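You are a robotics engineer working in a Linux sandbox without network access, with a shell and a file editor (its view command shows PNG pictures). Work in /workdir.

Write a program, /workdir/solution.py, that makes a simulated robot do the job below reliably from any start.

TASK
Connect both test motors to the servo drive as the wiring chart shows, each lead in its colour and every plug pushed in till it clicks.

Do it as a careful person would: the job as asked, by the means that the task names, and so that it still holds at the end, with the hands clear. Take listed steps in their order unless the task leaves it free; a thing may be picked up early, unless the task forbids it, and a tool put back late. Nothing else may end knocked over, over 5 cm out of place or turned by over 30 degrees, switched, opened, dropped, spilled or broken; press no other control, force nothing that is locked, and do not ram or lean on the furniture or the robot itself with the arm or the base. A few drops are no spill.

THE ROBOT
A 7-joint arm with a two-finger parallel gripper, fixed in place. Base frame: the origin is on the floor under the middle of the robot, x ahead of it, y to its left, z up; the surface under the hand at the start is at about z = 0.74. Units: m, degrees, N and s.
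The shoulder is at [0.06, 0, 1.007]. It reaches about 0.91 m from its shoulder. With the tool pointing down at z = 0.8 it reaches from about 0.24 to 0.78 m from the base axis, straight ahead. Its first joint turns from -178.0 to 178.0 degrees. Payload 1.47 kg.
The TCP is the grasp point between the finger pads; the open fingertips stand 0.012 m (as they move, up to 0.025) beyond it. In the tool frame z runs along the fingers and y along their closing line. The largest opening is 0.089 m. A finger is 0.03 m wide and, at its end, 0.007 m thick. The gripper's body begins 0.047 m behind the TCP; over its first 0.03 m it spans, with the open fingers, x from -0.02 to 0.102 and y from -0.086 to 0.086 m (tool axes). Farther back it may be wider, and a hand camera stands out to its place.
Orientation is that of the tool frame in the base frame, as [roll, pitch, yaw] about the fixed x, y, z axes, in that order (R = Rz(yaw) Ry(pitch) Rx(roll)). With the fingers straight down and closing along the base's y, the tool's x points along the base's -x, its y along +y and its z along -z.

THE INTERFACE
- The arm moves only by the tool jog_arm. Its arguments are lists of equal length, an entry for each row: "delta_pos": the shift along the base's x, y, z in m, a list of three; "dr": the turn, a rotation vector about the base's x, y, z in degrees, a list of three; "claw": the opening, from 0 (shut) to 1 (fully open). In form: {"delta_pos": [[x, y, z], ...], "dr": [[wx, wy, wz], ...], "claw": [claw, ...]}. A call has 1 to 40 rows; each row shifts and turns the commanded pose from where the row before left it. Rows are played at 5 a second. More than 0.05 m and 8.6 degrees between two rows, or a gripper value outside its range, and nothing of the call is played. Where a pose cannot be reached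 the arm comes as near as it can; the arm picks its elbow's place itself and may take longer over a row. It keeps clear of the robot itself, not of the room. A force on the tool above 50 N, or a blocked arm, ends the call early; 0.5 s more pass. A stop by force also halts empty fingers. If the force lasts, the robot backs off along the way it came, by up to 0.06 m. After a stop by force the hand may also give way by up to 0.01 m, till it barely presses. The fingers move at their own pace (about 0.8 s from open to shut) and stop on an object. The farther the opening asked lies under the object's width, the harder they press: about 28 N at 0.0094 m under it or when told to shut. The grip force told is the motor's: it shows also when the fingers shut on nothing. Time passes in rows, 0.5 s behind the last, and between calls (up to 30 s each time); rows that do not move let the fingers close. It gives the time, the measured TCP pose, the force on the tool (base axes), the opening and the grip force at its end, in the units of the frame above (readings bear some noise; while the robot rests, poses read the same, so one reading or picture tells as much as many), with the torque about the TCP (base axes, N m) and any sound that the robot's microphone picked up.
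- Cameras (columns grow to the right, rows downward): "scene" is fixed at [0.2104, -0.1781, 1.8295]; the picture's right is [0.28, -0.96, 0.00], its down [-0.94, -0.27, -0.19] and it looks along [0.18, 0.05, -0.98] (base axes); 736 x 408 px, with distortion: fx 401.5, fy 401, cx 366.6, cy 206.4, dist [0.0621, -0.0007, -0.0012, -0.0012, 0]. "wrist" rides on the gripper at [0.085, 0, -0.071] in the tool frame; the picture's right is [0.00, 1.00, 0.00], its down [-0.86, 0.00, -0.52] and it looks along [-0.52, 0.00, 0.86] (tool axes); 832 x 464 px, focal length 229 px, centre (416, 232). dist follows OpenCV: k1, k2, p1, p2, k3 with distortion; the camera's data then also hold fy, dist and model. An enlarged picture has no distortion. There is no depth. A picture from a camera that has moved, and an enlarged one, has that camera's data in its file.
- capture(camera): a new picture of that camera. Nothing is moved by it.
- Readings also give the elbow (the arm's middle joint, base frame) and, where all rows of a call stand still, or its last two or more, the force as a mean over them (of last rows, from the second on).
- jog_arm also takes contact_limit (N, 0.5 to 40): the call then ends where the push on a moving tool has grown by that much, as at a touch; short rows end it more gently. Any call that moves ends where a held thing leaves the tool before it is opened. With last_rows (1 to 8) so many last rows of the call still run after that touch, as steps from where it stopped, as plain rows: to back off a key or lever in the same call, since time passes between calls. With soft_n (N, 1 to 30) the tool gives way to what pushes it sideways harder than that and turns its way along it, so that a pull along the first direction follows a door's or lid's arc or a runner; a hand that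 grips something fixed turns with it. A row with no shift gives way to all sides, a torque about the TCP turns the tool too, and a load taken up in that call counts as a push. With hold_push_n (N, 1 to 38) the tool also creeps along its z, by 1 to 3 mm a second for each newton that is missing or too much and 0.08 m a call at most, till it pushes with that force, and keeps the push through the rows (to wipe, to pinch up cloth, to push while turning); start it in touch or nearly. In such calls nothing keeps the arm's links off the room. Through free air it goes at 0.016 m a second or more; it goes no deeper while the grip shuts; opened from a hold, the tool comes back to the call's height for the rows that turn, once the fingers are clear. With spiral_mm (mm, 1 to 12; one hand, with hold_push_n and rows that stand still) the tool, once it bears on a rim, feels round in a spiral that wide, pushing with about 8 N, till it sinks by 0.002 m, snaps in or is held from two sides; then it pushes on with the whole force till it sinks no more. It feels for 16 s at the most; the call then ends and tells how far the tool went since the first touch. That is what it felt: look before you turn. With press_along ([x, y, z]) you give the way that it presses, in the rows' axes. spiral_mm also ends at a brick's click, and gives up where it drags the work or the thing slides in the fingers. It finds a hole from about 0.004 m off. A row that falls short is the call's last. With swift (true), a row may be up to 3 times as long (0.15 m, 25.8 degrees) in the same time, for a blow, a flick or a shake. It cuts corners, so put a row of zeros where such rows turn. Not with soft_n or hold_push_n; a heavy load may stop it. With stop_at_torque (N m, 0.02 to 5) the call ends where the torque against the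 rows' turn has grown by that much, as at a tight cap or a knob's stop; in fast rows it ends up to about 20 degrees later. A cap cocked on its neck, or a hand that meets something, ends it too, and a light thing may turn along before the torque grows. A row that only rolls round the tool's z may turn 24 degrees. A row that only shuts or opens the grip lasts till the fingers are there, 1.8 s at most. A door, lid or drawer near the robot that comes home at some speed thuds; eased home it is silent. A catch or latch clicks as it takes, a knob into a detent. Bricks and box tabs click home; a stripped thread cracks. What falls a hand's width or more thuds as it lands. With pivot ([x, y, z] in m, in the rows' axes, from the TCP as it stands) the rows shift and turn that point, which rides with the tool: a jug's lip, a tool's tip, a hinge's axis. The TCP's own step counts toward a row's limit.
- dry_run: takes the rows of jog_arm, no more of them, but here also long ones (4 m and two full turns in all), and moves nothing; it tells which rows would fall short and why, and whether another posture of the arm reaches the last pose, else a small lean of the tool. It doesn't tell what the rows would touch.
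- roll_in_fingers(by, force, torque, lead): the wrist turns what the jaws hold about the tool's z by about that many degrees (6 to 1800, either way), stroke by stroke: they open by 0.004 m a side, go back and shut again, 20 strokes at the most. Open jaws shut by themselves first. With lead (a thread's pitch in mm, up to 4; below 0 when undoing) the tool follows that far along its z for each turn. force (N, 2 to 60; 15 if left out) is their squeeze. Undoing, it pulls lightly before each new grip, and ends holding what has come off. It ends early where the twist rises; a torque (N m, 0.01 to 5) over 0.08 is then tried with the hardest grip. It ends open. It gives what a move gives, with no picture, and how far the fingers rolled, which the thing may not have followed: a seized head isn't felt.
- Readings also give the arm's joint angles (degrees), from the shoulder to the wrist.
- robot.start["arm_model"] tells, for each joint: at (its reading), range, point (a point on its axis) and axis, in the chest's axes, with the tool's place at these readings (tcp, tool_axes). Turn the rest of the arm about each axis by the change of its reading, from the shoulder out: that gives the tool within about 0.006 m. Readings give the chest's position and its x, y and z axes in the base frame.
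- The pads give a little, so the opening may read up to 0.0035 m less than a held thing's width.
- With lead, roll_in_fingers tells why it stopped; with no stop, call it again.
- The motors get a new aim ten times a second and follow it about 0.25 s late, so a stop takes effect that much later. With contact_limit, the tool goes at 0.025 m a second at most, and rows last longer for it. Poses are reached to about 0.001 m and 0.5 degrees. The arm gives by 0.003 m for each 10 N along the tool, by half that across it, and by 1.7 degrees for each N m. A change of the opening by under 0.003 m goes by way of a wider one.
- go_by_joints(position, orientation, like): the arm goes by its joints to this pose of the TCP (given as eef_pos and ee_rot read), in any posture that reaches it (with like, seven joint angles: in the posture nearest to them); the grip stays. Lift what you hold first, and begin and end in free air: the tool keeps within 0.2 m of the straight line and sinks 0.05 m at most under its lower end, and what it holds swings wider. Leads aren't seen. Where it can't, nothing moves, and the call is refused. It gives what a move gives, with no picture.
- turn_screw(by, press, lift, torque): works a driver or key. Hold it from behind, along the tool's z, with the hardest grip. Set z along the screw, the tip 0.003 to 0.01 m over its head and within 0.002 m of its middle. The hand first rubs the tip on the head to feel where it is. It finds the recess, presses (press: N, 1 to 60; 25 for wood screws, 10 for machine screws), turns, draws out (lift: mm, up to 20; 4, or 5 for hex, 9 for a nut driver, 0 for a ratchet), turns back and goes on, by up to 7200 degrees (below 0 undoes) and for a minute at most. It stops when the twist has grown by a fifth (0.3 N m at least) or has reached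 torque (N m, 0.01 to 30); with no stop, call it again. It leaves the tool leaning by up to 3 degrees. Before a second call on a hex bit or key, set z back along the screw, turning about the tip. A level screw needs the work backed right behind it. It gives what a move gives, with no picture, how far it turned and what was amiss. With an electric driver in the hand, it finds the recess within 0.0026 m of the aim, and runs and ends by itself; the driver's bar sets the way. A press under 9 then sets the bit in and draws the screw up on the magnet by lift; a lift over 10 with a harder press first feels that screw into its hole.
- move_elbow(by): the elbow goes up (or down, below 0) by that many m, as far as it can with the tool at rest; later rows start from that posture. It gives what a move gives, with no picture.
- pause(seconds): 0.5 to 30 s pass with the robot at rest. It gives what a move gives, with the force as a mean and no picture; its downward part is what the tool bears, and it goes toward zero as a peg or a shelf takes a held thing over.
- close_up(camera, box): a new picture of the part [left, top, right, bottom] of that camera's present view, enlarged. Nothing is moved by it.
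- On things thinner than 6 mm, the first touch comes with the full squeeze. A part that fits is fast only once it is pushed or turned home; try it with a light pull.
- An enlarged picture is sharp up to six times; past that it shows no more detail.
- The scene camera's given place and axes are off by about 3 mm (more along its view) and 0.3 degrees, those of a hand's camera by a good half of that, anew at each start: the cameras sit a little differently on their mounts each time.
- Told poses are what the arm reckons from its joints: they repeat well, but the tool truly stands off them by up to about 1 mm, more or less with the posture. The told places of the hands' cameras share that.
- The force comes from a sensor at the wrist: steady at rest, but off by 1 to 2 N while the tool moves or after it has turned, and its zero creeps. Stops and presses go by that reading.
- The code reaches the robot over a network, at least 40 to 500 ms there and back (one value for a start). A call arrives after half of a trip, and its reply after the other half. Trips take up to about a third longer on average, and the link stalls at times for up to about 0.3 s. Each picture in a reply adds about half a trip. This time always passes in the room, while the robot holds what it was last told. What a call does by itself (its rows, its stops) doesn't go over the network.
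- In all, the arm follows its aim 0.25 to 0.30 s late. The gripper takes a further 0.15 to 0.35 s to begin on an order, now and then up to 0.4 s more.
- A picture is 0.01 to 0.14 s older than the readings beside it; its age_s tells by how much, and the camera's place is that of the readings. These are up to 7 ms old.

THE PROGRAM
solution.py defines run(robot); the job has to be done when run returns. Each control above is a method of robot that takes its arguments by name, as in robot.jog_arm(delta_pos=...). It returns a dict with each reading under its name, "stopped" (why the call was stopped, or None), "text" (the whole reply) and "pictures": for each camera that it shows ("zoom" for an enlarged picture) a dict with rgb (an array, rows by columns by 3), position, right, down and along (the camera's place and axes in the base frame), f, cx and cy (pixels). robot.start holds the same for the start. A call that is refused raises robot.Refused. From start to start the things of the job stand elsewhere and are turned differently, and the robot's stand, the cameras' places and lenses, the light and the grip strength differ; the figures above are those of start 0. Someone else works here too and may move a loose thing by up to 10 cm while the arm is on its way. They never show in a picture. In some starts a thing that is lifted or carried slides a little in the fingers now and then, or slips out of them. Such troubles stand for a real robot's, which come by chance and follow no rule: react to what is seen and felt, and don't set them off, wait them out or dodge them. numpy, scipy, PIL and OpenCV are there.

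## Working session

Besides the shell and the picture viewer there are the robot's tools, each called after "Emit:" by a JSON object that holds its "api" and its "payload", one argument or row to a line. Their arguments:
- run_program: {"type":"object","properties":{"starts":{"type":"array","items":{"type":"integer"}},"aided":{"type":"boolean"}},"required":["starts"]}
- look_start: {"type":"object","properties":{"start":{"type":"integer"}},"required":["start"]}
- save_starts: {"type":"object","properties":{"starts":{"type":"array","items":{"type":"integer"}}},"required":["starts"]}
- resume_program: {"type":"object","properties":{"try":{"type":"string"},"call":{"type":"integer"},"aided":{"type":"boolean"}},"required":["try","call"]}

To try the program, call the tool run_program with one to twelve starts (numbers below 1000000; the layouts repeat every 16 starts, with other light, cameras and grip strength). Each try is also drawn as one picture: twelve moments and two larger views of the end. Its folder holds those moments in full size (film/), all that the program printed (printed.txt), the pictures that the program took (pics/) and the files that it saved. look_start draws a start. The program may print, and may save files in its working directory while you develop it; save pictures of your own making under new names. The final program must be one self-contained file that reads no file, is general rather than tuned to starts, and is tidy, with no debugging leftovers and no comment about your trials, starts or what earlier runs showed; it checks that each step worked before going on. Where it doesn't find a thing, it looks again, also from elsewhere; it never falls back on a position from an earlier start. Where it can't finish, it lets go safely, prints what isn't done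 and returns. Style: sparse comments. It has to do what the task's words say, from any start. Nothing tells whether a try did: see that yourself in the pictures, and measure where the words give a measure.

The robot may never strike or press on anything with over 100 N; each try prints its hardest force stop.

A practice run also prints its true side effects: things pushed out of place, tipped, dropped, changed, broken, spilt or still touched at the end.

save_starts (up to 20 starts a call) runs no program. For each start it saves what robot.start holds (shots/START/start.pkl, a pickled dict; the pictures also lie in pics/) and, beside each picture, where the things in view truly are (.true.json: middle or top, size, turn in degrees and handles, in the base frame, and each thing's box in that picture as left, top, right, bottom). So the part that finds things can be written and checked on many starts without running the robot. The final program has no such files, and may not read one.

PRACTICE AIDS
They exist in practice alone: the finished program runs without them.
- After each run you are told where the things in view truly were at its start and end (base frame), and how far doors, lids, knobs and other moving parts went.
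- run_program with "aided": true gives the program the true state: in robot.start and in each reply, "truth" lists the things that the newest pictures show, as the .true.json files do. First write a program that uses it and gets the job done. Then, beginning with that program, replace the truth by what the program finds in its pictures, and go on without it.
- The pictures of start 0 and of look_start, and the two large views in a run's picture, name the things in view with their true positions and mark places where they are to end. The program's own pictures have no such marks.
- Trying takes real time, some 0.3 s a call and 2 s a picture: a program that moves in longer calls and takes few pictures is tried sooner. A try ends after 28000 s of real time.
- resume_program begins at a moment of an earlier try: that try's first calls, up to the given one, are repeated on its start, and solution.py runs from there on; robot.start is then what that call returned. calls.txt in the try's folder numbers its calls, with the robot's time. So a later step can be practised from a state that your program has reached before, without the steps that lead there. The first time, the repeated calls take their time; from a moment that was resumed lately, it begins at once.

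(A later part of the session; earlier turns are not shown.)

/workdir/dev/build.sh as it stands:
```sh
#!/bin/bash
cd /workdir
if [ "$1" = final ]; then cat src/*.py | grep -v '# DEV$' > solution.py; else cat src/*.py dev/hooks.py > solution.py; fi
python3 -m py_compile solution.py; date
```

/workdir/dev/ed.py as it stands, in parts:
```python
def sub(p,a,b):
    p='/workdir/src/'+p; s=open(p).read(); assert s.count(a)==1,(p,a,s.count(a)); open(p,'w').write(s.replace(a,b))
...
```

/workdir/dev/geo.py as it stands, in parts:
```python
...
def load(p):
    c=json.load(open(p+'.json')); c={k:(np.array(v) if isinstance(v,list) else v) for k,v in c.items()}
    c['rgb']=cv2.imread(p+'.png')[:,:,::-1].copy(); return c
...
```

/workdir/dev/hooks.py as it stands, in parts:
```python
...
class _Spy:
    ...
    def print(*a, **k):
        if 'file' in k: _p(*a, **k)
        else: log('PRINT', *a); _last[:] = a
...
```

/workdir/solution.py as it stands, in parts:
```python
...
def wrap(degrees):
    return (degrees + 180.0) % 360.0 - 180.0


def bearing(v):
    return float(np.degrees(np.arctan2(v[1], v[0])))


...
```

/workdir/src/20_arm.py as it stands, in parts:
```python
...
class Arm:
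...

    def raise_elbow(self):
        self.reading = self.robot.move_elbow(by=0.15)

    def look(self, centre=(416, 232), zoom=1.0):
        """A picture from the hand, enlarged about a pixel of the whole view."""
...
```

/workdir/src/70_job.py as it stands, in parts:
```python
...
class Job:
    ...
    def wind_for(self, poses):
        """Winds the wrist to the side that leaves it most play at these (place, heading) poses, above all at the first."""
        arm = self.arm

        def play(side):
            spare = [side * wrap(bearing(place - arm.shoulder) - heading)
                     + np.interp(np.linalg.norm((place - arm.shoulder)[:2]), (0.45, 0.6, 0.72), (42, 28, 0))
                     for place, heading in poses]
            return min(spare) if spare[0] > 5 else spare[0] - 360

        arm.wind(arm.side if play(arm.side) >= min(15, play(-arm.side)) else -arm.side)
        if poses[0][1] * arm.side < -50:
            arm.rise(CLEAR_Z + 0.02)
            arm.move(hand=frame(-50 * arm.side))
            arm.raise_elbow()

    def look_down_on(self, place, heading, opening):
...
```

```bash
cd /workdir && cat src/60_plan.py src/40_plug.py
```

```text
# ---------------------------------------------------------------- planning

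def room_for_fingers(centre, heading, opening, points):
    """How far the points lie outside the patch that the two fingers cover; below 0 if one is inside."""
    if not len(points):
        return 1.0
    local = np.abs((points[:, :2] - centre[:2]) @ frame(heading)[:2, :2])
    return float((local - [0.015, opening / 2 + 0.007]).max(1).min())


def room_at_plug(plug, points):
    return max(room_for_fingers(plug.at(station), plug.heading, 2 * plug.radius + 0.007, points)
               for station in GRIP_STATIONS)


def hand_is_clear(position, hand, opening, seated):
    """Whether the hand in this pose keeps off the housings and the seated plugs."""
    slices = ((-FINGERTIP, 0.015, 0.007), (-0.005, 0.015, 0.013), (0.015, 0.015, 0.022),
              (0.03, 0.018, 0.034), (0.047, 0.02, 0.05), (0.077, 0.04, 0.06))
    corners = [(a * depth, b * (opening / 2 + width), z) for z, depth, width in slices for a in (-1, 1) for b in (-1, 1)]
    points = position + np.array(corners + [(-0.104, b * 0.025, 0.057) for b in (-1, 1)]) @ hand.T
    tops = TABLE + np.select([points[:, 0] < 0.004, points[:, 0] < 0.035], [0.079, 0.094], 0.11)
    if np.any((points[:, 0] > -0.0015) & (np.abs(points[:, 1]) < 0.39) & (points[:, 2] < tops)):
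        return False
    for plug in seated:
        local = (plug.outline() + plug.radius * UP - position) @ hand
        width = np.interp(local[:, 2], [s[0] for s in slices], [s[2] for s in slices])
        if np.any((local[:, 2] > -FINGERTIP) & (np.abs(local[:, 0]) < 0.018) & (np.abs(local[:, 1]) < opening / 2 + width)):
            return False
    return True


def lean_needed(position, shoulder):
    """Degrees by which the fingers must swing outward for the arm to reach this place."""
    height = position[2] + 0.15 - shoulder[2]
    span = 0.076 + np.sqrt(max((REACH - 0.076) ** 2 - height ** 2, 0.0))
    return max(0.0, np.degrees((np.linalg.norm((position - shoulder)[:2]) - span) / 0.15))


def leaning_hand(position, heading, shoulder, pitch=None):
    """The hand frame for this heading, pitched (unless that is given) and rolled as the arm's reach asks."""
    lean, outward = lean_needed(position, shoulder), np.radians(bearing(position - shoulder) - heading)
    if pitch is None:
        pitch = lean * np.cos(outward)
    roll = np.clip(max(lean - pitch * np.cos(outward), 0.0) / (np.sin(outward) or 1.0), -12, 12) if lean else 0.0
    return frame(heading) @ Rotation.from_euler("x", roll, degrees=True).as_matrix() @ frame(0, pitch)


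def pitch_of(hand):
    return float(np.degrees(np.arcsin(hand[2, 0])))


def drawn_in(place, shoulder, radius):
    """The place, moved back from the rig till it is within this radius of the shoulder."""
    x = shoulder[0] + np.sqrt(max(radius ** 2 - (place[1] - shoulder[1]) ** 2, 0.09))
    return np.array([min(place[0], x), place[1], place[2]])


def bent_cable(first, second):
    """The smooth curve that a cable takes between two plugs."""
    start, end = first.at(BOOT_END)[:2], second.at(BOOT_END)[:2]
    count = round(CABLE_LENGTH / LINK)
    t = (np.arange(count) + 0.5) / count
    way = 1 if (end - start) @ frame(first.heading + wrap(second.heading - first.heading) / 2)[:2, 1] < 0 else -1
    even = np.radians(first.heading + 180 + (180 * way + wrap(second.heading - first.heading)) * t)

    def curve(bends):
        angle = even + bends[0] * np.sin(np.pi * t) + bends[1] * np.sin(2 * np.pi * t)
        return start + LINK * np.cumsum(np.c_[np.cos(angle), np.sin(angle)], 0)

    path = curve(optimize.least_squares(lambda bends: np.r_[curve(bends)[-1] - end, 0.002 * bends], [0.0, 0.0]).x)
    return np.c_[path, draped(path, (first, second))]


def choose_plug(leads, sockets, side, setbacks):
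    """The (lead, end) to plug in next: the first of the order in which cables bury the fewest loose plugs."""
    loose = [(lead, end) for lead in leads for end in (0, 1) if lead.ends[end].terminal is None]
    states = np.arange(1 << len(loose))
    cost = np.zeros((len(states), len(loose)))
    for lead in leads:
        bits = [1 << loose.index((lead, end)) if (lead, end) in loose else 0 for end in (0, 1)]
        for done in {0, bits[0], bits[1], sum(bits)}:
            ends = [Plug.seated_in(sockets[goal], plug.colour, goal) if done & bit else plug
                    for plug, goal, bit in zip(lead.ends, lead.goals, bits)]
            laid = Lead(ends, bent_cable(*ends)) if done else lead
            seated = [plug for plug in ends if plug.terminal is not None]
            now = states & sum(bits) == done
            for i, (owner, end) in enumerate(loose):
                plug = owner.ends[end]
                room = room_at_plug(plug, laid.path_from(end)[20:] if owner is lead else laid.points()) - 0.003
                cost[now, i] += 0.5 - 0.5 * np.tanh(room / (0.014 if done else 0.004))
                if seated and not hand_is_clear(plug.at(GRIP_STATIONS[-1]) + 0.02 * UP, plug.axes, 0.026, seated):
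                    cost[now, i] += 0.7
                if owner is lead:
                    span = (ends[0].at(BOOT_END) - ends[1].at(BOOT_END)) * np.sign(lead.goals[1] - lead.goals[0])
                    cost[now, i] += 4.0 * max(np.linalg.norm(span) - 0.2, 0.05 - span[1], 0.0) * bool(done)
                elif len(seated) == 1:
                    cost[now, i] += 0.1
    rest = np.zeros(len(states))
    for state in states[-2::-1]:
        rest[state] = min(cost[state, i] + rest[state | 1 << i] for i in range(len(loose)) if not state >> i & 1)

    def total(i):
        lead, end = loose[i]
        crossing = np.sign(5.5 - np.mean(lead.goals)) != side
        return 1.1 * cost[0, i] + rest[1 << i] + 0.1 * crossing + 0.3 * setbacks[lead.goals[end]]

    log('   plan', {TERMINALS[l.goals[e]]: (round(cost[0, i], 2).item(), round(total(i), 2).item()) for i, (l, e) in enumerate(loose)})  # DEV
    return loose[min(range(len(loose)), key=total)]


def trailed(chain, shifts):
    """Where a chain of points comes to lie when its last one is drawn along each of the shifts."""
    links = np.linalg.norm(np.diff(chain, axis=0), axis=1)
    chains = np.repeat(chain[None], len(shifts), 0)
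    for _ in range(20):
        chains[:, -1] += shifts / 20
        for i in range(len(chain) - 2, -1, -1):
            back = chains[:, i] - chains[:, i + 1]
            chains[:, i] = chains[:, i + 1] + back * (links[i] / np.linalg.norm(back, axis=1))[:, None]
    return chains


def awkwardness(plug, shoulder):
    """How far a loose plug lies outside the part of the bench where it is safe and easy to take."""
    x, y, _ = plug.centre
    reach = np.linalg.norm((plug.centre - shoulder)[:2])
    return max(-0.25 - x, x + 0.055, abs(y) - 0.42, 0.3 - reach, reach - 0.68, 0.0)


def in_the_way(lead, end, leads):
    """Points of all that lies on the bench, apart from this plug and its cable."""
    return np.vstack([other.points() for other in leads if other is not lead] + [lead.ends[1 - end].outline()])


def plan_pull(lead, end, leads, shoulder, tried):
    """For a plug that can't be gripped: where to pinch its cable, the cable's heading there, and the shift."""
    plug, partner, path = lead.ends[end], lead.ends[1 - end], lead.path_from(end)
    foreign = in_the_way(lead, end, leads)
    seated = [p for other in leads for p in other.ends if p.terminal is not None]
    best = (-np.inf, None)
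    for k in range(2, min(len(path) - 18, 46), 2):
        heading = bearing(path[k - 2] - path[k + 2])
        grip, back = np.r_[path[k, :2], TABLE + FINGERTIP], -frame(heading)[:, 0]
        obstacles = np.vstack([foreign, path[k + 14:]])
        room = room_for_fingers(grip, heading, PINCH_OPENING, obstacles) - 0.003
        if lean_needed(grip, shoulder) > 0 or not hand_is_clear(grip, frame(facing_rig(heading)), PINCH_OPENING, seated):
            continue
        hold = (1.5 * min(room, 0.005) + 2.0 * min(room, 0.0) - 0.06 * k * LINK
                - 0.01 * sum(np.linalg.norm(path[k] - place) < 0.025 for place in tried))
        chain = np.vstack([plug.at(0.005), plug.at(BOOT_END), path[k:0:-4][::-1]])[:, :2]
        shifts = np.array([length * frame(heading + 180 + turn)[:, 0]
                           for length in np.arange(0.025, 0.17, 0.015) for turn in range(-90, 91, 18)])
        for shift, points in zip(shifts, trailed(chain, shifts[:, :2])):
            goal = grip + shift
            slack = (len(path) - 1 - k) * LINK - 0.06 - np.linalg.norm(goal + 0.02 * back - partner.at(BOOT_END - 0.02))
            if (partner.terminal is not None and slack < 0) or goal[0] < -0.31 or abs(goal[1]) > 0.46:
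                continue
            if not 0.22 < np.linalg.norm((goal - shoulder)[:2]) < 0.7:
                continue
            # A stiff cable carries the plug along as it lies and a limp one trails it: both must end well.
            way = unit(points[0] - points[1])
            outcomes = (Plug(plug.colour, plug.centre + shift, plug.heading),
                        Plug(plug.colour, np.r_[points[0] - 0.005 * way, plug.centre[2]], bearing(way)))
            rooms = [min(room_at_plug(p, obstacles), 0.018) - 0.5 * awkwardness(p, shoulder) for p in outcomes]
            swept = min(room_for_fingers(grip + t * shift, heading, 0.005, foreign) for t in np.linspace(0.2, 1, 5))
            worth = (hold + 0.5 * min(rooms) + 0.5 * np.mean(rooms) + 0.7 * min(swept, 0.003) + 0.1 * min(slack, 0.0)
                     - 0.06 * np.linalg.norm(shift) - 0.05 * np.linalg.norm(np.cross(shift, back)))
            if worth > best[0] and hand_is_clear(goal, frame(facing_rig(heading)), PINCH_OPENING, seated):
                best = (worth, (path[k], facing_rig(heading), shift))
                note = (k, room, shift, np.array(rooms), swept, slack)  # DEV
    if best[1] is None:
        raise Trouble("its cable offers no free hold")
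    log('   pull', best[0], *note)  # DEV
    return best[1]


def plan_rest(lead, end, leads, near, shoulder):
    """A free place on the bench to lay a held plug down."""
    plug, partner, foreign = lead.ends[end], lead.ends[1 - end], in_the_way(lead, end, leads)
    places = [Plug(plug.colour, np.array([x, near[1] + y, TABLE + plug.radius]), 0.0)
              for x in np.arange(-0.24, -0.07, 0.01) for y in np.arange(-0.15, 0.151, 0.01)]
    return max(places, key=lambda p: min(room_at_plug(p, foreign), 0.015) - 0.05 * np.linalg.norm(p.centre - near)
               - awkwardness(p, shoulder) - max(np.linalg.norm(p.centre - partner.centre) - 0.24, 0.0))


# ---------------------------------------------------------------- plugs

CIRCLE = np.array([[0.0, np.cos(a), np.sin(a)] for a in np.linspace(0, 2 * np.pi, 32, endpoint=False)])


@dataclass(eq=False)
class Plug:
    colour: str
    centre: np.ndarray
    heading: float
    rise: float = 0.0
    terminal: int | None = None

    @classmethod
    def seated_in(cls, socket, colour, terminal=None):
        return cls(colour, socket.mouth - BODY_FRONT * frame(socket.heading)[:, 0], socket.heading, 0.0, terminal)

    @property
    def axes(self):
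        return frame(self.heading, self.rise)

    @property
    def radius(self):
        return BODY_RADIUS[self.colour]

    def at(self, station):
        return self.centre + np.multiply.outer(station, self.axes[:, 0])

    def moved(self, turn, shift):
        axis = turn @ self.axes[:, 0]
        return Plug(self.colour, turn @ self.centre + shift, bearing(axis), np.degrees(np.arcsin(axis[2])))

    def outline(self):
        """Points along its flanks and its axis."""
        body = self.at(np.linspace(BODY_REAR, BODY_FRONT, 8))
        flank = self.radius * self.axes[:, 1]
        return np.vstack([body + flank, body - flank, self.at(np.linspace(BOOT_END, PIN_TIP, 12))])

    def parts(self):
        """Its convex parts, each as what it looks like and the (station, radius) of its circles."""
        r, cable = self.radius + 0.0005, CABLE_RADIUS[self.colour]
        return (("colour", ((BOOT_END - 0.005, cable), (BOOT_END, cable))),
                ("black", ((BOOT_END, cable + 0.0007), (BODY_REAR, r - 0.003))),
                ("colour", ((BODY_REAR, r - 0.0018), (BODY_REAR + 0.002, r), (COLLAR, r))),
                ("metal", ((COLLAR, r), (BODY_FRONT - 0.001, r))),
                ("metal", ((BODY_FRONT, 0.47 * r), (PIN_TIP, 0.47 * r))))


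class Evidence:
    """How well a plug's pose explains the part of a picture around a first guess."""
    INK = {"colour": (255, 0, 0), "black": (0, 255, 0), "metal": (0, 0, 0)}

    def __init__(self, view, guess, gap):
        self.view, self.gap = view, gap
        box = view.project(np.vstack([guess.at(s) + 0.02 * CIRCLE @ guess.axes.T for s in (-0.045, 0.035)]))
        self.corner = np.clip(box.min(0), 0, [830, 462]).astype(int)
        end = np.maximum(box.max(0).astype(int), self.corner + 2)
        crop = np.s_[self.corner[1]:end[1], self.corner[0]:end[0]]
        tint = view.colours[guess.colour][crop]
        edge = np.maximum(0.45 * cv2.dilate(tint, np.ones((5, 5), np.uint8)), 0.16)
        own = np.clip(2.5 * (tint / edge - 1), -1, 1)
        hidden = np.max([s[crop] for name, s in view.colours.items() if name != guess.colour], 0) > 0.4
        black = np.minimum(1.4 * view.dark[crop] - 0.7, -own)
        self.weights = np.dstack([own, black, 0 * own]) * ~hidden[..., None] / np.float32(255)
        self.area = max(float(self.draw(guess).sum()) / 255, 50.0)

    def draw(self, plug):
        canvas = np.zeros(self.weights.shape, np.uint8)
        axes = plug.axes
        eye = (self.view.position - plug.centre) @ axes[:, 0]
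        for look, circles in sorted(plug.parts(), key=lambda part: -max(part[1][0][0] - eye, eye - part[1][-1][0])):
            points = np.vstack([radius * CIRCLE + [station, 0, 0] for station, radius in circles])
            points[:, 1] = points[:, 1].clip(-self.gap / 2, self.gap / 2)
            pixels = self.view.project(plug.centre + points @ axes.T) - self.corner
            outward = pixels - pixels.mean(0)
            pixels -= 0.6 * np.clip(outward / (0.3 * np.abs(outward).max(0)), -1, 1)  # OpenCV draws that much wider
            cv2.fillConvexPoly(canvas, cv2.convexHull(np.int32(pixels * 64)), self.INK[look], cv2.LINE_AA, 6)
        return canvas

    def score(self, plug):
        return float(np.vdot(self.weights, self.draw(plug).astype(np.float32))) / self.area


def fit_plug(views, pose_of, steps, starts, stiffness=0.0, gap=FULL_OPENING):
    """The plug pose_of(values) that fits the pictures best, and how well: near 1 if it is plainly there.

    stiffness holds the values back, and gap is how much of the plug's width shows between the fingers.
    """
    steps = np.asarray(steps, float)
    evidence = [Evidence(view, pose_of(0 * steps), gap) for view in views]

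    def misfit(x):
        plug = pose_of(x * steps)
        return np.sum(stiffness * np.abs(x)) - np.mean([e.score(plug) for e in evidence])

    x = min((np.asarray(start) / steps for start in starts), key=misfit)
    for size in (1.0, -0.4):
        simplex = np.vstack([x, x + size * np.eye(len(x))])
        x = optimize.minimize(misfit, x, method="Nelder-Mead",
                              options={"initial_simplex": simplex, "xatol": 0.02, "fatol": 2e-4, "maxfev": 300}).x
    return pose_of(x * steps), min(e.score(pose_of(x * steps)) for e in evidence)
```

```bash
cd /workdir && cat src/30_rig.py src/50_survey.py; cat dev/hooks.py dev/ed.py dev/sum.py dev/lib.py dev/x_run.py; ls; ls runs* | head -30
```

```text
# ---------------------------------------------------------------- the rig

def bearing_of_leads(views):
    """The direction from the shoulder in which the purple and orange things lie."""
    found = []
    for view in views:
        scores = colour_scores(cv2.GaussianBlur(view.rgb, (0, 0), 0.7), (0.09, -0.07))
        for name, weight in (("purple", 3), ("orange", 1)):
            pixels = np.argwhere((scores[name] > 0.6) & (view.grey > 60))[:, ::-1]
            offsets = (view.at_height(pixels, TABLE) - SHOULDER)[:, :2]
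            offsets = offsets[np.linalg.norm(offsets, axis=1) < 0.85]
            found += [np.unique(np.round(offsets / 0.02), axis=0)] * weight
    cells = np.concatenate(found)
    return bearing(cells.mean(0)) if len(cells) > 60 else None


def find_front(view, guess):
    """The foot of the row of dark housings: how much of it shows, its middle and the heading into it."""
    grey = view.grey.copy()
    grey[265:] = np.nan
    best = (0.0, None, None)
    for heading in guess + np.arange(-45, 45.1, 0.5):
        ahead, left, _ = frame(heading).T
        sheet = Sheet.spanning([*SHOULDER[:2], TABLE], ahead, left, (0.35, 0.8), (-0.75, 0.75), 0.003)
        flat = np.log(view.flatten(grey, sheet, np.nan) + 10)
        steps = np.lib.stride_tricks.sliding_window_view(flat, 26, axis=1)
        drop = np.minimum(steps[..., :2].mean(2) - steps[..., 3:5].mean(2),
                          steps[..., :2].mean(2) - steps[..., 5:].mean(2))
        edge = np.clip(np.nan_to_num(drop) / 0.6, 0, 1)
        column = int(edge.sum(0).argmax())
        solid = ndimage.binary_opening(ndimage.uniform_filter1d(edge[:, column], 9) > 0.35, np.ones(20))
        runs, count = ndimage.label(ndimage.binary_closing(solid, np.ones(30)))
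        if not count:
            continue
        rows = np.flatnonzero(runs == np.bincount(runs)[1:].argmax() + 1)
        if edge[rows, column].sum() > best[0] and len(rows) * sheet.pitch > 0.4:
            best = (edge[rows, column].sum(), sheet.place([column + 2.2, rows.mean()]), heading)
            front_len = len(rows) * sheet.pitch  # DEV
    if best[1] is None:
        raise Trouble("the drive and the motors are not in view")
    log('front', *best, front_len)  # DEV
    return best


def read_chart(view):
    """The connections as (colour, terminal, terminal), with the twelve terminals counted from the left."""
    behind = int(view.project([0.03, 0.0, TABLE + 0.07])[1])
    paper = view.rgb[max(behind, 0):]
    middle = paper[:, 300:532].reshape(-1, 3)
    neutral = np.median(chroma(middle[middle.min(1) > np.percentile(middle.min(1), 60)]), 0)
    scores = colour_scores(cv2.GaussianBlur(paper, (0, 0), 0.7), neutral + (0.04, -0.06))
    thickness = {name: ndimage.distance_transform_edt(s > 0.45).astype(np.float32) for name, s in scores.items()}
    radius = float(np.median([t.max() for t in thickness.values()]))
    dots = [(name, pixel) for name, t in thickness.items() for pixel, _ in peaks(t, 3 * radius + 1, 0.6 * radius + 0.5)]
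    if not 12 <= len(dots) <= 60:
        raise Trouble("the chart's terminals are not in view")
    places = np.array([pixel for _, pixel in dots], float)
    rows = [np.flatnonzero(np.abs((places - a) @ unit([a[1] - b[1], b[0] - a[0]])) < 0.8 * radius)
            for a, b in itertools.combinations(places, 2) if np.linalg.norm(a - b) > 10 * radius]
    row = sorted(max(rows, key=len, default=[]), key=lambda i: -places[i, 0])
    wiring = []
    for name, score in scores.items():
        terminals = [k for k, i in enumerate(row) if dots[i][0] == name]
        if len(terminals) != 4:
            raise Trouble(f"the chart's {name} terminals were not made out")
        line = cv2.dilate(score, np.ones((2, 2), np.uint8))[::2, ::2] > 0.35
        ways = routes(np.where(line, 0.02, 1.0), places[[row[k] for k in terminals]] / 2)
        for i, j in min(PAIRINGS, key=lambda pairing: sum(ways[pair][0] for pair in pairing)):
            if (terminals[i] in DRIVE) == (terminals[j] in DRIVE):
                raise Trouble(f"a {name} line of the chart was not followed from a motor to the drive")
            wiring.append((name, terminals[i], terminals[j]))
    return wiring


def find_rings(view, centre, half_width):
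    """The light rims of the sockets, where they fall on the upright plane through centre."""
    sheet = Sheet.spanning(centre, np.array([0.0, 1.0, 0.0]), UP, (-half_width, half_width), (-0.017, 0.017), 0.0002)
    flat = np.log(view.flatten(view.grey, sheet, 60.0) + 20)
    ridge = cv2.GaussianBlur(flat, (0, 0), 1.0) - cv2.GaussianBlur(flat, (0, 0), 4.0)
    y, x = np.mgrid[-32:33, -32:33] * sheet.pitch
    sector = (np.floor(np.arctan2(y, x) / np.pi * 6) % 12).astype(int)
    fits = []
    for radius in RING_RADII:
        rim = np.exp(-0.5 * ((np.hypot(x, y) - radius) / 0.0002) ** 2).astype(np.float32)
        arcs = [cv2.filter2D(ridge, -1, rim * (sector == k) / rim[sector == k].sum()) for k in range(12)]
        fits.append(np.exp(np.mean(np.log(np.clip(arcs, 0.001, None)), 0)))
    fits = np.array(fits)
    fits[:, :28] = fits[:, -28:] = 0.0
    rings = [(sheet.place(pixel), fits[:, pixel[1], pixel[0]].argmax() == 1, value)
             for pixel, value in peaks(fits.max(0), 0.03 / sheet.pitch, 0.07)]
    log('rings', [(np.round(p, 4).tolist()[1:], bool(b), round(v, 3)) for p, b, v in rings])  # DEV
    return rings


@dataclass
class Socket:
    mouth: np.ndarray
    heading: float
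    wide: bool


def map_sockets(views):
    """The twelve sockets from the left, from pictures taken along the rig."""
    sightings = sorted(((place, wide, view.position) for view in views for place, wide, _ in
                        find_rings(view, [0.0, view.position[1], TABLE + SOCKET_HEIGHT], 0.16)), key=lambda s: -s[0][1])
    breaks = [0] + [i for i in range(1, len(sightings)) if sightings[i - 1][0][1] - sightings[i][0][1] > 0.012]
    found = []
    for start, end in zip(breaks, breaks[1:] + [len(sightings)]):
        groups = (group for size in range(end - start, 1, -1) for group in itertools.combinations(sightings[start:end], size))
        for group in groups:
            mouth = meeting_point([eye for _, _, eye in group], [place - eye for place, _, eye in group])
            miss = max(np.linalg.norm(np.cross(mouth - eye, unit(place - eye))) for place, _, eye in group)
            if miss < 0.0015 and abs(mouth[2] - TABLE - SOCKET_HEIGHT) < 0.008:
                log('socket', mouth, len(group), miss)  # DEV
                found.append((mouth, np.mean([wide for _, wide, _ in group]) > 0.5))
                break
    if len(found) != len(TERMINALS):
        raise Trouble(f"{len(found)} sockets were seen instead of {len(TERMINALS)}")
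    sockets = []
    for housing in (range(0, 3), DRIVE, range(9, 12)):
        heading = bearing(found[housing[0]][0] - found[housing[-1]][0]) - 90.0
        sockets += [Socket(found[k][0], heading, found[k][1]) for k in housing]
    return sockets


# ---------------------------------------------------------------- the leads on the bench

def lattice(stations, offsets):
    return np.array(list(itertools.product(stations, offsets)))


def length_of(path):
    return float(np.linalg.norm(np.diff(path, axis=0), axis=1).sum())


def resample(path, spacing):
    run = np.r_[0, np.cumsum(np.linalg.norm(np.diff(path, axis=0), axis=1))]
    stations = np.linspace(0, run[-1], max(round(run[-1] / spacing), 3) + 1)
    return np.column_stack([np.interp(stations, run, column) for column in path.T])


def draped(path, ends):
    """Heights along a cable, which comes down from each seated plug to the bench."""
    run = np.arange(len(path)) * LINK
    lift = np.zeros(len(path))
    for plug, distance in zip(ends, (run, run[::-1])):
        if plug.terminal is not None:
            lift = np.maximum(lift, np.cos(np.minimum(distance / 0.15, 1) * np.pi / 2) ** 2)
    return TABLE + 0.003 + lift * (SOCKET_HEIGHT - 0.003)


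@dataclass(eq=False)
class Lead:
    ends: list
    path: np.ndarray
    goals: tuple = ()
    doubt: float = 0.0

    def path_from(self, end):
        return self.path[::-1] if end else self.path

    def points(self):
        return np.vstack([self.path] + [plug.outline() for plug in self.ends])


class Survey:
    """The bench from above, out of pictures that were all taken from one place."""

    def __init__(self, views):
        self.eye = views[0].position
        self.views = views  # DEV
        self.sheet = Sheet.spanning([0, 0, TABLE + 0.007], *np.eye(3)[:2], (-0.48, 0.03), (-0.66, 0.66), 0.0015)
        self.colours = {name: np.max([v.flatten(v.colours[name], self.sheet) for v in views], 0) for name in HUES}
        self.dark = np.max([v.flatten(v.dark, self.sheet) for v in views], 0)

    def slid_to(self, places, z):
        """Places moved along their lines of sight to another height."""
        rays = np.asarray(places) - self.eye
        return self.eye + rays * np.expand_dims((z - self.eye[2]) / rays[..., 2], -1)

    def pixel(self, places):
        return self.sheet.pixel(self.slid_to(places, self.sheet.corner[2]))

    def others(self, colour):
        return np.max([s for name, s in self.colours.items() if name != colour], 0)

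    def shows(self, plug):
        return sample(self.colours[plug.colour], self.pixel(plug.at(np.linspace(-0.012, 0.004, 5)))).max() > 0.4

    def loose_plugs(self, colour, seated):
        """The likeliest plugs of a colour apart from the seated ones, best first, each with its score."""
        own = np.clip(self.colours[colour] / 0.7, 0, 1)
        other = cv2.dilate(np.clip((self.others(colour) - 0.15) / 0.4, 0, 1), np.ones((2, 2), np.uint8)) * (1 - own)
        thick = (cv2.GaussianBlur(own, (0, 0), 2.2) > 0.5 - 0.6 * cv2.GaussianBlur(other, (0, 0), 2.2).clip(0, 0.6))
        thick = thick.astype(np.uint8)
        for plug in seated:
            a, b = self.pixel(plug.at(np.array([BOOT_END, BODY_FRONT]))).round().astype(int).tolist()
            cv2.line(thick, a, b, 0, 13)
        centres = np.argwhere(thick)[:, ::-1]
        if not len(centres):
            return []
        r, body = BODY_RADIUS[colour], np.linspace(-0.013, 0.006, 6)
        flesh, flanks = lattice(body, np.linspace(-1, 1, 5) * (r - 0.0015)), lattice(body, (-r - 0.004, r + 0.004))
        boot, nose = lattice((-0.025, -0.022, -0.019), (-0.001, 0.001)), lattice((0.013, 0.021, 0.025), (-0.002, 0.002))
        tail = lattice((-0.036, -0.032), (0.0,))
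        best, headings = np.zeros(own.shape, np.float32), np.zeros(own.shape)
        for heading in range(-180, 180, 6):
            turn = frame(heading)[:2, :2] / self.sheet.pitch

            def share(image, points):
                pixels = centres[:, None] + points @ turn.T
                return sample(image, pixels).mean(1) / (1 - 0.7 * sample(other, pixels).mean(1))

            score = (share(own, flesh) - 0.7 * share(own, flanks) + 0.5 * share(self.dark, boot)
                     - 0.25 * share(own, boot) - 0.5 * share(own, nose) + 0.2 * share(own, tail))
            better = score > best[centres[:, 1], centres[:, 0]]
            best[centres[better, 1], centres[better, 0]] = score[better]
            headings[centres[better, 1], centres[better, 0]] = heading
        plugs = []
        for pixel, score in itertools.islice(peaks(best, 0.012 / self.sheet.pitch, 0.35), 14):
            centre = np.r_[self.sheet.place(pixel)[:2], TABLE + r]
            plugs.append((Plug(colour, centre, headings[pixel[1], pixel[0]]), score))
        return plugs

    def trace(self, colour, seated, connections):
        """The leads of a colour, one for each connection: the plugs that cables of the right length join."""
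        found = [(plug, 1.5) for plug in seated]
        if len(seated) < 2 * len(connections):
            found += self.loose_plugs(colour, seated)
        if len(found) < 2 * len(connections):
            return ()
        plugs, scores = zip(*found)
        own, other = (cv2.dilate(m, np.ones((2, 2), np.uint8))[::2, ::2] for m in (self.colours[colour], self.others(colour)))
        cost = np.where(own > 0.4, 2.0 - own, np.where((other > 0.4) | (self.dark[::2, ::2] > 0.7), 8.0, 24.0))
        ways = routes(cost, self.pixel([plug.at(BOOT_END) for plug in plugs]) / 2)

        def lead_for(pair, connection):
            ends = [plugs[i] for i in pair]
            path = resample(self.sheet.place(ndimage.gaussian_filter1d(2.0 * ways[pair][1], 1.5, axis=0, mode="nearest")), LINK)
            unseen = max(ways[pair][0] * self.sheet.pitch - 0.7 * length_of(path), 0.0)
            path = resample(self.slid_to(path, draped(path, ends)), LINK)
            goals = connection if ends[0].centre[1] > ends[1].centre[1] else connection[::-1]
            if any(plug.terminal not in (None, goal) for plug, goal in zip(ends, goals)):
                goals = goals[::-1]
            misfit = np.interp(abs(length_of(path) - CABLE_LENGTH), (0.015, 0.07, 0.5), (0.0, 0.22, 0.6))
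            return Lead(ends, path, goals, unseen + misfit + 0.7 * sum(1.5 - scores[i] for i in pair))

        options = [[lead_for(pair, connection) for pair in ways
                    if {plugs[i].terminal for i in pair} - {None} == {p.terminal for p in seated} & set(connection)]
                   for connection in connections]

        def misgiving(leads):
            far = sum(plug.centre[1] * np.sign(np.mean(lead.goals) - 5.5) for lead in leads for plug in lead.ends)
            return sum(lead.doubt for lead in leads) + 0.05 * far

        return min((leads for leads in itertools.product(*options)
                    if len({plug for lead in leads for plug in lead.ends}) == 2 * len(leads)), key=misgiving)



# ================= development hooks =================
import pickle as _pk
_LOG = open('log.txt', 'w')
_N = [0]
def log(*a):
    print(*[np.round(x, 4).tolist() if isinstance(x, (np.ndarray, float, np.floating)) else x for x in a], file=_LOG, flush=True)
class _Spy:
    def __init__(s, r): s._r = r; s.start = r.start; s.Refused = r.Refused; s.truth = r.start.get('truth'); s.n = 0
    def __getattr__(s, name):
        def call(**kw):
            s.n += 1; _N[0] = s.n
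            r = getattr(s._r, name)(**kw)
            if r.get('pictures'): s.truth = r.get('truth')
            if 'eef_pos' in r:
                extra = [l[:150] for l in r['text'].split('\n') if not l.startswith(('t:', 'eef', 'ee_rot', 'contact_f', 'torque', 'grip_w', 'grasp_f', 'joint', 'elbow', 'chest', 'mean f'))]
                log('    #%d' % s.n, name[:3], 't', r['t'], r['eef_pos'], 'F', r['contact_force'], 'w', r['grip_width'], 'J', [int(j) for j in r['joint angles']], kw.get('contact_limit', ''), *extra)
            elif name == 'dry_run': log('    #%d dry' % s.n, r['text'][:200])
            return r
        return call
_look = Arm.look
def _look2(self, *a, **k):
    import sys
    v = _look(self, *a, **k)
    f = sys._getframe(1)
    while f.f_code.co_name in ('look_at', '<listcomp>'): f = f.f_back
    v.tag = '%04d_%s' % (_N[0], f.f_code.co_name)
    _pk.dump(dict(jpg=cv2.imencode('.jpg', v.rgb[:, :, ::-1].astype(np.uint8), [cv2.IMWRITE_JPEG_QUALITY, 97, cv2.IMWRITE_JPEG_SAMPLING_FACTOR, cv2.IMWRITE_JPEG_SAMPLING_FACTOR_444])[1], position=v.position, matrix=v.matrix, turn=self.turn, origin=self.origin, tcp=self.position, hand=self.hand, width=self.width, shift=self.camera_shift, truth=self.robot.truth), open('v%s.pkl' % v.tag, 'wb'))
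    log('    #%d look' % _N[0], v.tag)
    return v
Arm.look = _look2
_run = run
def run(robot):
    import builtins
    _p = builtins.print
    def print(*a, **k):
        if 'file' in k: _p(*a, **k)
        else: log('PRINT', *a); _last[:] = a
    _last = []; builtins.print = print
    try: _run(_Spy(robot))
    finally: builtins.print = _p
    _p(*_last)
def dev_truth(job, tag, plug, score):
    arm = job.arm; T = [t for t in job.robot.truth or [] if t['name'] == plug.colour + ' plug']
    msg = ''
    if T:
        t = min(T, key=lambda t: np.linalg.norm(arm.turn.T @ (np.array(t['centre']) - arm.origin) - plug.centre))
        err = plug.centre - arm.turn.T @ (np.array(t['centre']) - arm.origin)
        msg = 'err mm %s yaw %.1f tilt %s' % (np.round(err * 1000, 1).tolist(), (plug.heading + bearing(arm.turn[:, 0]) - t['yaw']) % 180 - 90, t['tilt'])
    log('  ', tag, plug.centre, round(plug.heading, 1), round(plug.rise, 1), 'score', round(score, 2), msg)
def dev_survey(job, survey):
    tiles = survey.views
    im = np.max([v.flatten(v.rgb, survey.sheet) for v in tiles], 0)
    im = cv2.resize(np.ascontiguousarray(im[:, :, ::-1].astype(np.uint8)), None, fx=1.5, fy=1.5)
    for lead in job.leads:
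        for p in survey.pixel(lead.path[::2]): cv2.circle(im, (p * 1.5 + .25).round().astype(int).tolist(), 1, (255, 255, 255), -1)
        for e in lead.ends:
            a, b = (survey.pixel(e.at(np.array([0, 0.04]))) * 1.5 + .25).round().astype(int).tolist()
            cv2.line(im, a, b, (0, 0, 255) if e.terminal is None else (255, 0, 0), 1)
    log('   survey s%04d' % _N[0], ' '.join('%d/%.2f' % (length_of(l.path) * 1000, l.doubt) for l in job.leads), job.doubted)
    _pk.dump([(l.goals, l.path, [(e.colour, e.centre, e.heading, e.terminal) for e in l.ends]) for l in job.leads], open('l%04d.pkl' % _N[0], 'wb'))
    cv2.imwrite('s%04d.jpg' % _N[0], im.transpose(1, 0, 2)[::-1, ::-1][:440, 90:-90])
def sub(p,a,b):
    p='/workdir/src/'+p; s=open(p).read(); assert s.count(a)==1,(p,a,s.count(a)); open(p,'w').write(s.replace(a,b))
def between(p,a,b,new):
    p='/workdir/src/'+p; s=open(p).read(); i=s.index(a); j=s.index(b,i) if b else len(s); open(p,'w').write(s[:i]+new+s[j:])
import glob,sys,re
for r in sorted(glob.glob('/workdir/runs/%03d_*'%int(sys.argv[1])),key=lambda r:int(r.split('start')[1])):
    L=open(r+'/log.txt').read().split('\n'); out=[]; n=0; s=''
    for l in L:
        if l.startswith('    #'): n=l.split()[0]
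        if l.startswith('   survey'): s=l.split()[1]
        if l.startswith('WORK'): out.append(' '+l[5].upper()+':'+l[l.index(' ',5)+1:l.index(' [')].replace('left ','l').replace('right ','r'))
        elif l.startswith('   pull'): out.append('(pull %s)'%s)
        elif l.startswith('   depth') and 'snap' not in l: out.append('(miss%s)'%n)
        elif l.startswith('PRINT') and 'All twelve' not in l: out.append(' <<%s %s %s>>'%(s,n,l.split(':',1)[-1].strip()[:50]))
        elif l.startswith('    #') and 'heard' in l and l.split('heard:')[1].split()[0]!='snap': out.append('(%s %s)'%(l.split('heard:')[1].split()[0],n))
    print(r.split('_')[-1],'OK' if any('All twelve' in l for l in L) else 'FAIL',n,'surveys',sum(l.startswith('   survey') for l in L),''.join(out))
import glob,pickle,time,sys,os,json
exec(''.join(open(f).read() for f in sorted(glob.glob('/workdir/src/[0-8]*.py'))))
sys.path.insert(0,'/workdir/dev')
from mont import mont
np.set_printoptions(precision=4,suppress=True,linewidth=200)
def log(*a): pass
def loadv(p):
    d=pickle.load(open(p,'rb')); v=View.__new__(View)
    v.rgb=cv2.imdecode(d['jpg'],1)[:,:,::-1].astype(np.float32); v.grey=v.rgb.mean(2)
    for k in d:
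        if k!='jpg': setattr(v,k,d[k])
    v.tag=p.split('/')[-2].split('_')[1]+' '+os.path.basename(p)[1:-4]; v.path=p
    return v
def bgr(a): return np.ascontiguousarray(np.clip(a,0,255)[:,:,::-1].astype(np.uint8))
def runs(lo,hi=None): return [r for r in sorted(glob.glob('/workdir/runs/*')) if lo<=int(os.path.basename(r).split('_')[0])<=(hi or lo)]
WIRING=[('orange', 0, 4), ('orange', 6, 9), ('purple', 1, 3), ('purple', 8, 10), ('green', 2, 5), ('green', 7, 11)]
def overlay(survey,tiles,leads):
    im = np.max([v.flatten(v.rgb, survey.sheet) for v in tiles], 0)
    im = cv2.resize(bgr(im), None, fx=1.5, fy=1.5)
    for lead in leads:
        for p in survey.pixel(lead.path[::2]): cv2.circle(im, (p * 1.5 + .25).round().astype(int).tolist(), 1, (255, 255, 255), -1)
        for e in lead.ends:
            a, b = (survey.pixel(e.at(np.array([0, 0.04]))) * 1.5 + .25).round().astype(int).tolist()
            cv2.line(im, a, b, (0, 0, 255) if e.terminal is None else (255, 0, 0), 1)
    return np.ascontiguousarray(im.transpose(1, 0, 2)[::-1, ::-1][:440, 90:-90])
def surveys(r):
    g=[]
    for f in sorted(glob.glob(r+'/v*survey.pkl')):
        n=int(f.split('/v')[-1][:4])
        if g and n==g[-1][0]+1: g[-1]=(n,g[-1][1]+[f])
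        else: g.append((n,[f]))
    return g
def _run(robot):
    job = Job(robot); job.prepare(); arm = job.arm
    Arm.look = lambda *a, **k: None
    for x, y in ((-0.2, 0.33), (-0.1, 0.15), (-0.22, 0.0), (-0.1, -0.15), (-0.2, -0.33)):
        res = []
        for h in (-165, -110, -60, 60, 110, 165):
            side = 1 if y > 0 else -1
            arm.rise(CLEAR_Z - 0.02); arm.wind(side)
            arm.move(drawn_in([-0.125, 0.17 * side, TABLE + 0.36], arm.shoulder, 0.57), frame(0, -12))
            p = np.array([x, y, 0.747]); s = job.sockets[int(np.argmin([abs(s.mouth[1] - y) for s in job.sockets]))]
            log('CASE', x, y, h)
            try:
                job.wind_for([(p, h), (s.mouth - [0.03, 0, 0], 0)]); job.look_down_on(p, h, 0.025)
                top = np.linalg.norm((arm.position + arm.hand @ CAMERA - p)[:2])
                job.hover(p, h)
                res.append('%d:%+d top%d down%d sock%d' % (h, arm.side, top * 1000, arm.can_follow([(p + 0.02 * UP, frame(h))]), arm.can_follow([(s.mouth + [-0.05, 0, 0.04], frame(0))])))
            except Trouble as t: res.append('%d:FAIL' % h)
        log('RES', x, y, res)
    arm.rise(CLEAR_Z)
__pycache__
dev
pics
runs
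shots
solution.py
src
start0
v
002_start1
003_start0
004_start0
005_start0
006_start0
008_start0
009_start1
009_start13
009_start14
009_start2
010_start0
011_start10
011_start11
011_start12
011_start15
011_start17
011_start3
011_start4
011_start5
011_start6
011_start7
011_start8
011_start9
012_start0
012_start1
012_start4
012_start7
013_start0
013_start4
```

```bash
cd /workdir && grep RES runs/013_start0/log.txt runs/013_start4/log.txt; awk '/CASE -0.2 0.33 -165/,/CASE -0.2 0.33 -60/' runs/013_start0/log.txt | cut -c1-170; awk '/CASE -0.2 0.33 165/,/RES/' runs/013_start0/log.txt | cut -c1-170; python3 -c "
import pickle
d=pickle.load(open('shots/0/start.pkl','rb'))
print([j['range'] for j in d['arm_model']['joints']] if isinstance(d['arm_model'],dict) and 'joints' in d['arm_model'] else d['arm_model'])"; grep -h WORK runs/01[12]*/log.txt | awk '{print $NF}' | sort -n | tr '\n' ' '
```

```text
runs/013_start0/log.txt:RES -0.2 0.33 ['-165:FAIL', '-110:+1 top0 down1 sock1', '-60:+1 top0 down1 sock1', '60:+1 top0 down1 sock1', '110:-1 top1 down1 sock0', '165:-1 top1 down1 sock0']
runs/013_start0/log.txt:RES -0.1 0.15 ['-165:+1 top1 down1 sock1', '-110:+1 top0 down1 sock1', '-60:+1 top0 down1 sock1', '60:-1 top0 down1 sock0', '110:-1 top0 down1 sock0', '165:-1 top1 down1 sock0']
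runs/013_start0/log.txt:RES -0.22 0.0 ['-165:+1 top0 down1 sock1', '-110:+1 top0 down1 sock1', '-60:+1 top1 down1 sock1', '60:-1 top1 down1 sock1', '110:-1 top0 down1 sock1', '165:+1 top1 down1 sock1']
runs/013_start0/log.txt:RES -0.1 -0.15 ['-165:+1 top0 down1 sock0', '-110:+1 top1 down1 sock0', '-60:+1 top0 down1 sock0', '60:-1 top0 down1 sock1', '110:-1 top0 down1 sock1', '165:FAIL']
runs/013_start0/log.txt:RES -0.2 -0.33 ['-165:+1 top0 down1 sock0', '-110:+1 top1 down1 sock0', '-60:-1 top0 down1 sock1', '60:-1 top0 down1 sock1', '110:-1 top0 down1 sock1', '165:FAIL']
runs/013_start4/log.txt:RES -0.2 0.33 ['-165:FAIL', '-110:+1 top0 down1 sock0', '-60:+1 top1 down1 sock0', '60:+1 top0 down1 sock0', '110:-1 top0 down1 sock0', '165:-1 top0 down1 sock0']
runs/013_start4/log.txt:RES -0.1 0.15 ['-165:FAIL', '-110:+1 top0 down1 sock1', '-60:+1 top1 down1 sock1', '60:-1 top0 down1 sock1', '110:-1 top1 down1 sock1', '165:-1 top0 down1 sock1']
runs/013_start4/log.txt:RES -0.22 0.0 ['-165:+1 top0 down1 sock1', '-110:+1 top0 down1 sock1', '-60:+1 top0 down1 sock1', '60:-1 top0 down1 sock1', '110:-1 top0 down1 sock1', '165:-1 top0 down1 sock1']
runs/013_start4/log.txt:RES -0.1 -0.15 ['-165:+1 top1 down1 sock0', '-110:+1 top0 down1 sock0', '-60:+1 top0 down1 sock0', '60:-1 top0 down1 sock1', '110:-1 top0 down1 sock1', '165:-1 top1 down1 sock1']
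runs/013_start4/log.txt:RES -0.2 -0.33 ['-165:+1 top0 down1 sock0', '-110:+1 top0 down1 sock0', '-60:-1 top0 down1 sock1', '60:-1 top0 down1 sock1', '110:-1 top0 down1 sock1', '165:FAIL']
CASE -0.2 0.33 -165
    #34 jog t 57.1 [0.4905, 0.0018, 1.0073] F [-0.3, -1.0, -0.9] w 0.0887 J [-82, 26, 95, 107, -20, 87, -146] 
    #35 go_ t 64.8 [0.4897, -0.0002, 1.0072] F [0.8, 0.7, 0.4] w 0.0887 J [87, 47, -111, 116, 43, 86, 162] 
    #36 jog t 66.5 [0.4466, 0.0685, 0.9628] F [2.1, 2.2, 1.1] w 0.0249 J [56, 117, -146, 123, 88, 150, 175]  out of reach, approached as far as the arm can: row 5 (row 5:
    #37 jog t 67.4 [0.4453, 0.0678, 0.9628] F [1.9, 2.4, 1.0] w 0.0249 J [56, 117, -146, 123, 87, 150, 175]  out of reach, approached as far as the arm can: row 1 (row 1:
    #38 jog t 68.2 [0.4578, 0.0474, 0.9766] F [1.9, 2.0, 0.7] w 0.0249 J [46, 117, -152, 120, 91, 155, 175]  out of reach, approached as far as the arm can: row 1 (row 1:
    #39 go_ t 76.2 [0.49, -0.0002, 1.0075] F [0.8, 0.9, 0.1] w 0.0249 J [-94, 37, 111, 117, -34, 79, -169] 
    #40 jog t 77.6 [0.4648, 0.1062, 1.1004] F [-0.1, -0.1, -0.4] w 0.0249 J [-71, 21, 100, 94, -15, 100, -149] 
CASE -0.2 0.33 -110
    #41 jog t 79.7 [0.4647, 0.1067, 1.0995] F [-1.4, -2.1, -0.7] w 0.0249 J [-97, 22, 125, 106, -18, 87, -98] 
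    #42 mov t 80.7 [0.4647, 0.1067, 1.0996] F [-1.1, -2.2, -1.1] w 0.0249 J [-104, 19, 129, 106, -14, 86, -101]  out of reach, approached as far as the arm can: row 1
    #43 jog t 82.9 [0.3752, 0.1831, 0.8901] F [-2.8, -3.8, -1.4] w 0.0249 J [-113, 17, 144, 145, -13, 49, -39] 
    #44 jog t 84.1 [0.3896, 0.2665, 0.8349] F [-3.0, -4.2, -2.1] w 0.0249 J [-104, -4, 143, 136, 3, 39, -33] 
    #45 dry every row is in reach
    #46 dry every row is in reach
    #47 jog t 85.3 [0.3894, 0.2665, 0.8698] F [-2.9, -4.0, -1.9] w 0.0249 J [-102, 1, 141, 135, -1, 45, -30] 
    #48 jog t 86.3 [0.3892, 0.2667, 0.91] F [-2.8, -4.0, -1.9] w 0.0249 J [-100, 6, 140, 132, -5, 52, -27] 
    #49 jog t 89.4 [0.4906, 0.0005, 1.0068] F [-3.6, -4.8, -2.3] w 0.0249 J [-124, 14, 129, 119, -11, 70, -21] 
    #50 go_ t 93.2 [0.4897, 0.0009, 1.0069] F [0.5, 0.3, 0.3] w 0.0249 J [-93, 39, 111, 117, -36, 80, -167] 
    #51 jog t 94.6 [0.4653, 0.1061, 1.1002] F [0.0, -0.9, -0.8] w 0.0249 J [-72, 20, 99, 94, -14, 100, -150] 
CASE -0.2 0.33 -60
CASE -0.2 0.33 165
    #82 jog t 149.6 [0.4898, 0.0006, 1.0066] F [-0.6, -1.4, -0.1] w 0.0249 J [-82, 26, 94, 106, -20, 87, -146] 
    #83 go_ t 156.6 [0.4902, 0.0009, 1.0075] F [0.6, 0.5, 0.6] w 0.0249 J [88, 47, -111, 116, 43, 86, 162] 
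    #84 jog t 159.0 [0.4899, 0.0009, 1.0065] F [-1.5, -2.6, -0.8] w 0.0249 J [98, 32, -112, 118, 30, 76, 104] 
    #85 mov t 160.4 [0.49, 0.001, 1.0065] F [-1.3, -2.8, -1.2] w 0.0249 J [133, 12, -136, 119, 8, 69, 122]  out of reach, approached as far as the arm can: row 1
    #86 jog t 163.9 [0.3754, 0.3494, 0.89] F [-2.8, -3.9, -2.0] w 0.0249 J [161, -15, -110, 122, -18, 53, 141] 
    #87 jog t 166.3 [0.3894, 0.2661, 0.8353] F [-3.8, -5.1, -2.2] w 0.0249 J [137, -25, -97, 135, -35, 47, 79] 
    #88 dry every row is in reach
    #89 dry would fall short: row 3, 4 (row 3: joint 1, 7 at its end (1 is at the shoulder); short by 0.008 m and 9.0 degrees; another posture of the arm reaches the last
RES -0.2 0.33 ['-165:FAIL', '-110:+1 top0 down1 sock1', '-60:+1 top0 down1 sock1', '60:+1 top0 down1 sock1', '110:-1 top1 down1 sock0', '165:-1 top1 down1 sock0']
{'at': [23.75, 1.52, 7.54, 91.0, -0.19, 87.57, -148.7], 'range': [[-175.0, 175.0], [-116.0, 118.0], [-175.0, 175.0], [-3.0, 181.0], [-175.0, 175.0], [-95.0, 178.0], [-175.0, 175.0]], 'point': [[0.06, 0.0, 0.0], [0.06, 0.0, 0.0], [0.0671, 0.0031, 0.2929], [0.1119, 0.0304, 0.2915], [0.4074, 0.2097, 0.354], [0.4074, 0.2097, 0.354], [0.4722, 0.2491, 0.2569]], 'axis': [[0.0, 0.0, 1.0], [-0.4028, 0.9153, 0.0], [0.0242, 0.0107, 0.9997], [-0.5193, 0.8546, 0.0035], [0.8537, 0.519, -0.0438], [-0.5194, 0.8545, 0.0001], [-0.0011, -0.0006, -1.0]], 'slides': [False, False, False, False, False, False, False], 'tcp': [0.472, 0.249, 0.1071], 'tool_axes': [[-1.0, 0.0001, 0.0011], [0.0001, 1.0, -0.0006], [-0.0011, -0.0006, -1.0]]}
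-96.0 -96.0 -96.0 -90.0 -84.0 -84.0 -84.0 -84.0 -84.0 -78.0 -78.0 -66.0 -60.0 -48.0 -42.0 -42.0 -36.0 -36.0 -30.0 -30.0 -30.0 -30.0 -30.0 -24.0 -24.0 -24.0 -18.0 -12.0 -12.0 -12.0 -12.0 -12.0 -12.0 -12.0 -12.0 -6.0 -6.0 -6.0 0.0 0.0 0.0 0.0 0.0 0.0 0.0 6.0 6.0 6.0 6.0 6.0 6.0 12.0 12.0 12.0 12.0 12.0 12.0 12.0 18.0 18.0 18.0 18.0 24.0 24.0 24.0 24.0 30.0 36.0 36.0 42.0 42.0 48.0 48.0 54.0 54.0 54.0 60.0 66.0 84.0 150.0 156.0 156.0 156.0 156.0 156.0 156.0 156.0 156.0 156.0 156.0 156.0 156.0 156.0 156.0 156.0 156.0 156.0 156.0 156.0 156.0 
```

```bash
cd /workdir && cat > /tmp/e.py <<'EOF'
exec(open('/workdir/dev/ed.py').read())
sub('70_job.py',"side * wrap(bearing(place - arm.shoulder) - heading)","side * (bearing(place - arm.shoulder) - heading)")
sub('70_job.py',"            arm.raise_elbow()\n","")
sub('20_arm.py','''    def raise_elbow(self):
        self.reading = self.robot.move_elbow(by=0.15)

''','')
EOF
python3 /tmp/e.py; dev/build.sh; cat dev/x_run.py >> solution.py; ls /tmp/*.py dev; cat dev/t1.py dev/t2.py; grep -h "inhand\|examine" runs/012_start0/log.txt | head -20
```

```text
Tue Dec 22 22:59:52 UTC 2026
/tmp/a.py
/tmp/e.py

dev:
base.py
build.sh
ed.py
geo.py
hooks.py
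lib.py
m1.py
m2.py
mont.py
show.sh
sum.py
t1.py
t2.py
x_run.py
import glob,pickle,time
exec(''.join(open(f).read() for f in sorted(glob.glob('/workdir/src/[0-8]*.py'))))
for s in range(36):
    d=pickle.load(open(f'/workdir/shots/{s}/start.pkl','rb'))
    vs=[View(d['pictures'][k]) for k in ('scene','wrist')]
    b=bearing_of_leads(vs); t=time.time()
    try: m,h=find_front(vs[1],b); o=frame(h).T@(m-SHOULDER); r=(m.round(3)[:2],round(h,1),'mid az %.0f'%bearing(m-SHOULDER),o.round(3)[:2])
    except Trouble as e: r=('none',)
    print(s,round(b),*r)
exec(open('/workdir/dev/lib.py').read())
log=print
for r in runs(9):
    v=loadv(r+'/v0004_run.pkl'); t=time.time(); find_front(v,bearing(v.hand[:,0])); print(time.time()-t)
from geo import load
for n,y,x in (('003_start0/pics/007_zoom',0.22,0.59),('003_start0/pics/004_zoom',-0.04,0.589),('004_start0/pics/012_zoom',-0.04,0.587),('004_start0/pics/015_zoom',0.22,0.588)):
    v=View(load('/workdir/runs/'+n))
    for RING_RADII in ((.0035,.0049),(.0037,.0051),(.0039,.0053)): find_rings(v,[x,y,.782],0.16)
    #37 look 0037_examine
   examine [-0.071, -0.0359, 0.7475] -11.4 -0.9 score 0.76 err mm [-0.1, -0.2, -0.5] yaw -0.4 tilt 90
   inhand [-0.04, -0.0251, 0.7816] -0.2 0.8 score 0.87 err mm [-0.1, -0.3, -0.4] yaw -0.1 tilt 91
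    #58 look 0058_examine
   examine [-0.0844, -0.1148, 0.7481] -12.9 -0.7 score 0.76 err mm [-0.5, -0.1, 0.1] yaw -0.9 tilt 90
   inhand [-0.0397, -0.2351, 0.7815] 0.0 0.0 score 0.88 err mm [-0.6, 0.6, -0.5] yaw 0.1 tilt 91
    #79 look 0079_examine
   examine [-0.0878, -0.3804, 0.7466] 24.8 -1.0 score 0.85 err mm [-0.6, 0.3, 0.6] yaw -0.1 tilt 90
   inhand [-0.0415, -0.3351, 0.782] -0.2 -0.3 score 0.91 err mm [-1.2, -0.3, 1.0] yaw -0.1 tilt 91
    #100 look 0100_examine
   examine [-0.103, -0.2732, 0.7455] 22.4 0.7 score 0.85 err mm [0.1, 0.5, -0.5] yaw -0.5 tilt 90
   inhand [-0.0396, -0.0749, 0.7827] 0.0 -1.0 score 0.9 err mm [0.3, -0.1, -0.3] yaw 0.1 tilt 89
    #120 look 0120_examine
   examine [-0.1805, -0.0666, 0.7461] 1.1 0.6 score 0.85 err mm [-108.8, -220.9, 0.1] yaw -11.8 tilt 90
   inhand [-0.0409, -0.1245, 0.7826] -0.2 -0.7 score 0.89 err mm [30.8, -278.7, 36.6] yaw -13.1 tilt 90
    #140 look 0140_examine
   examine [-0.1699, -0.2061, 0.7459] -57.0 0.4 score 0.77 err mm [-98.2, -360.4, -0.1] yaw -69.9 tilt 90
    #160 look 0160_examine
   examine [-0.236, -0.2005, 0.7465] -90.5 0.8 score 0.86 err mm [-164.3, -354.7, 0.5] yaw 76.6 tilt 90
    #178 look 0178_examine
```

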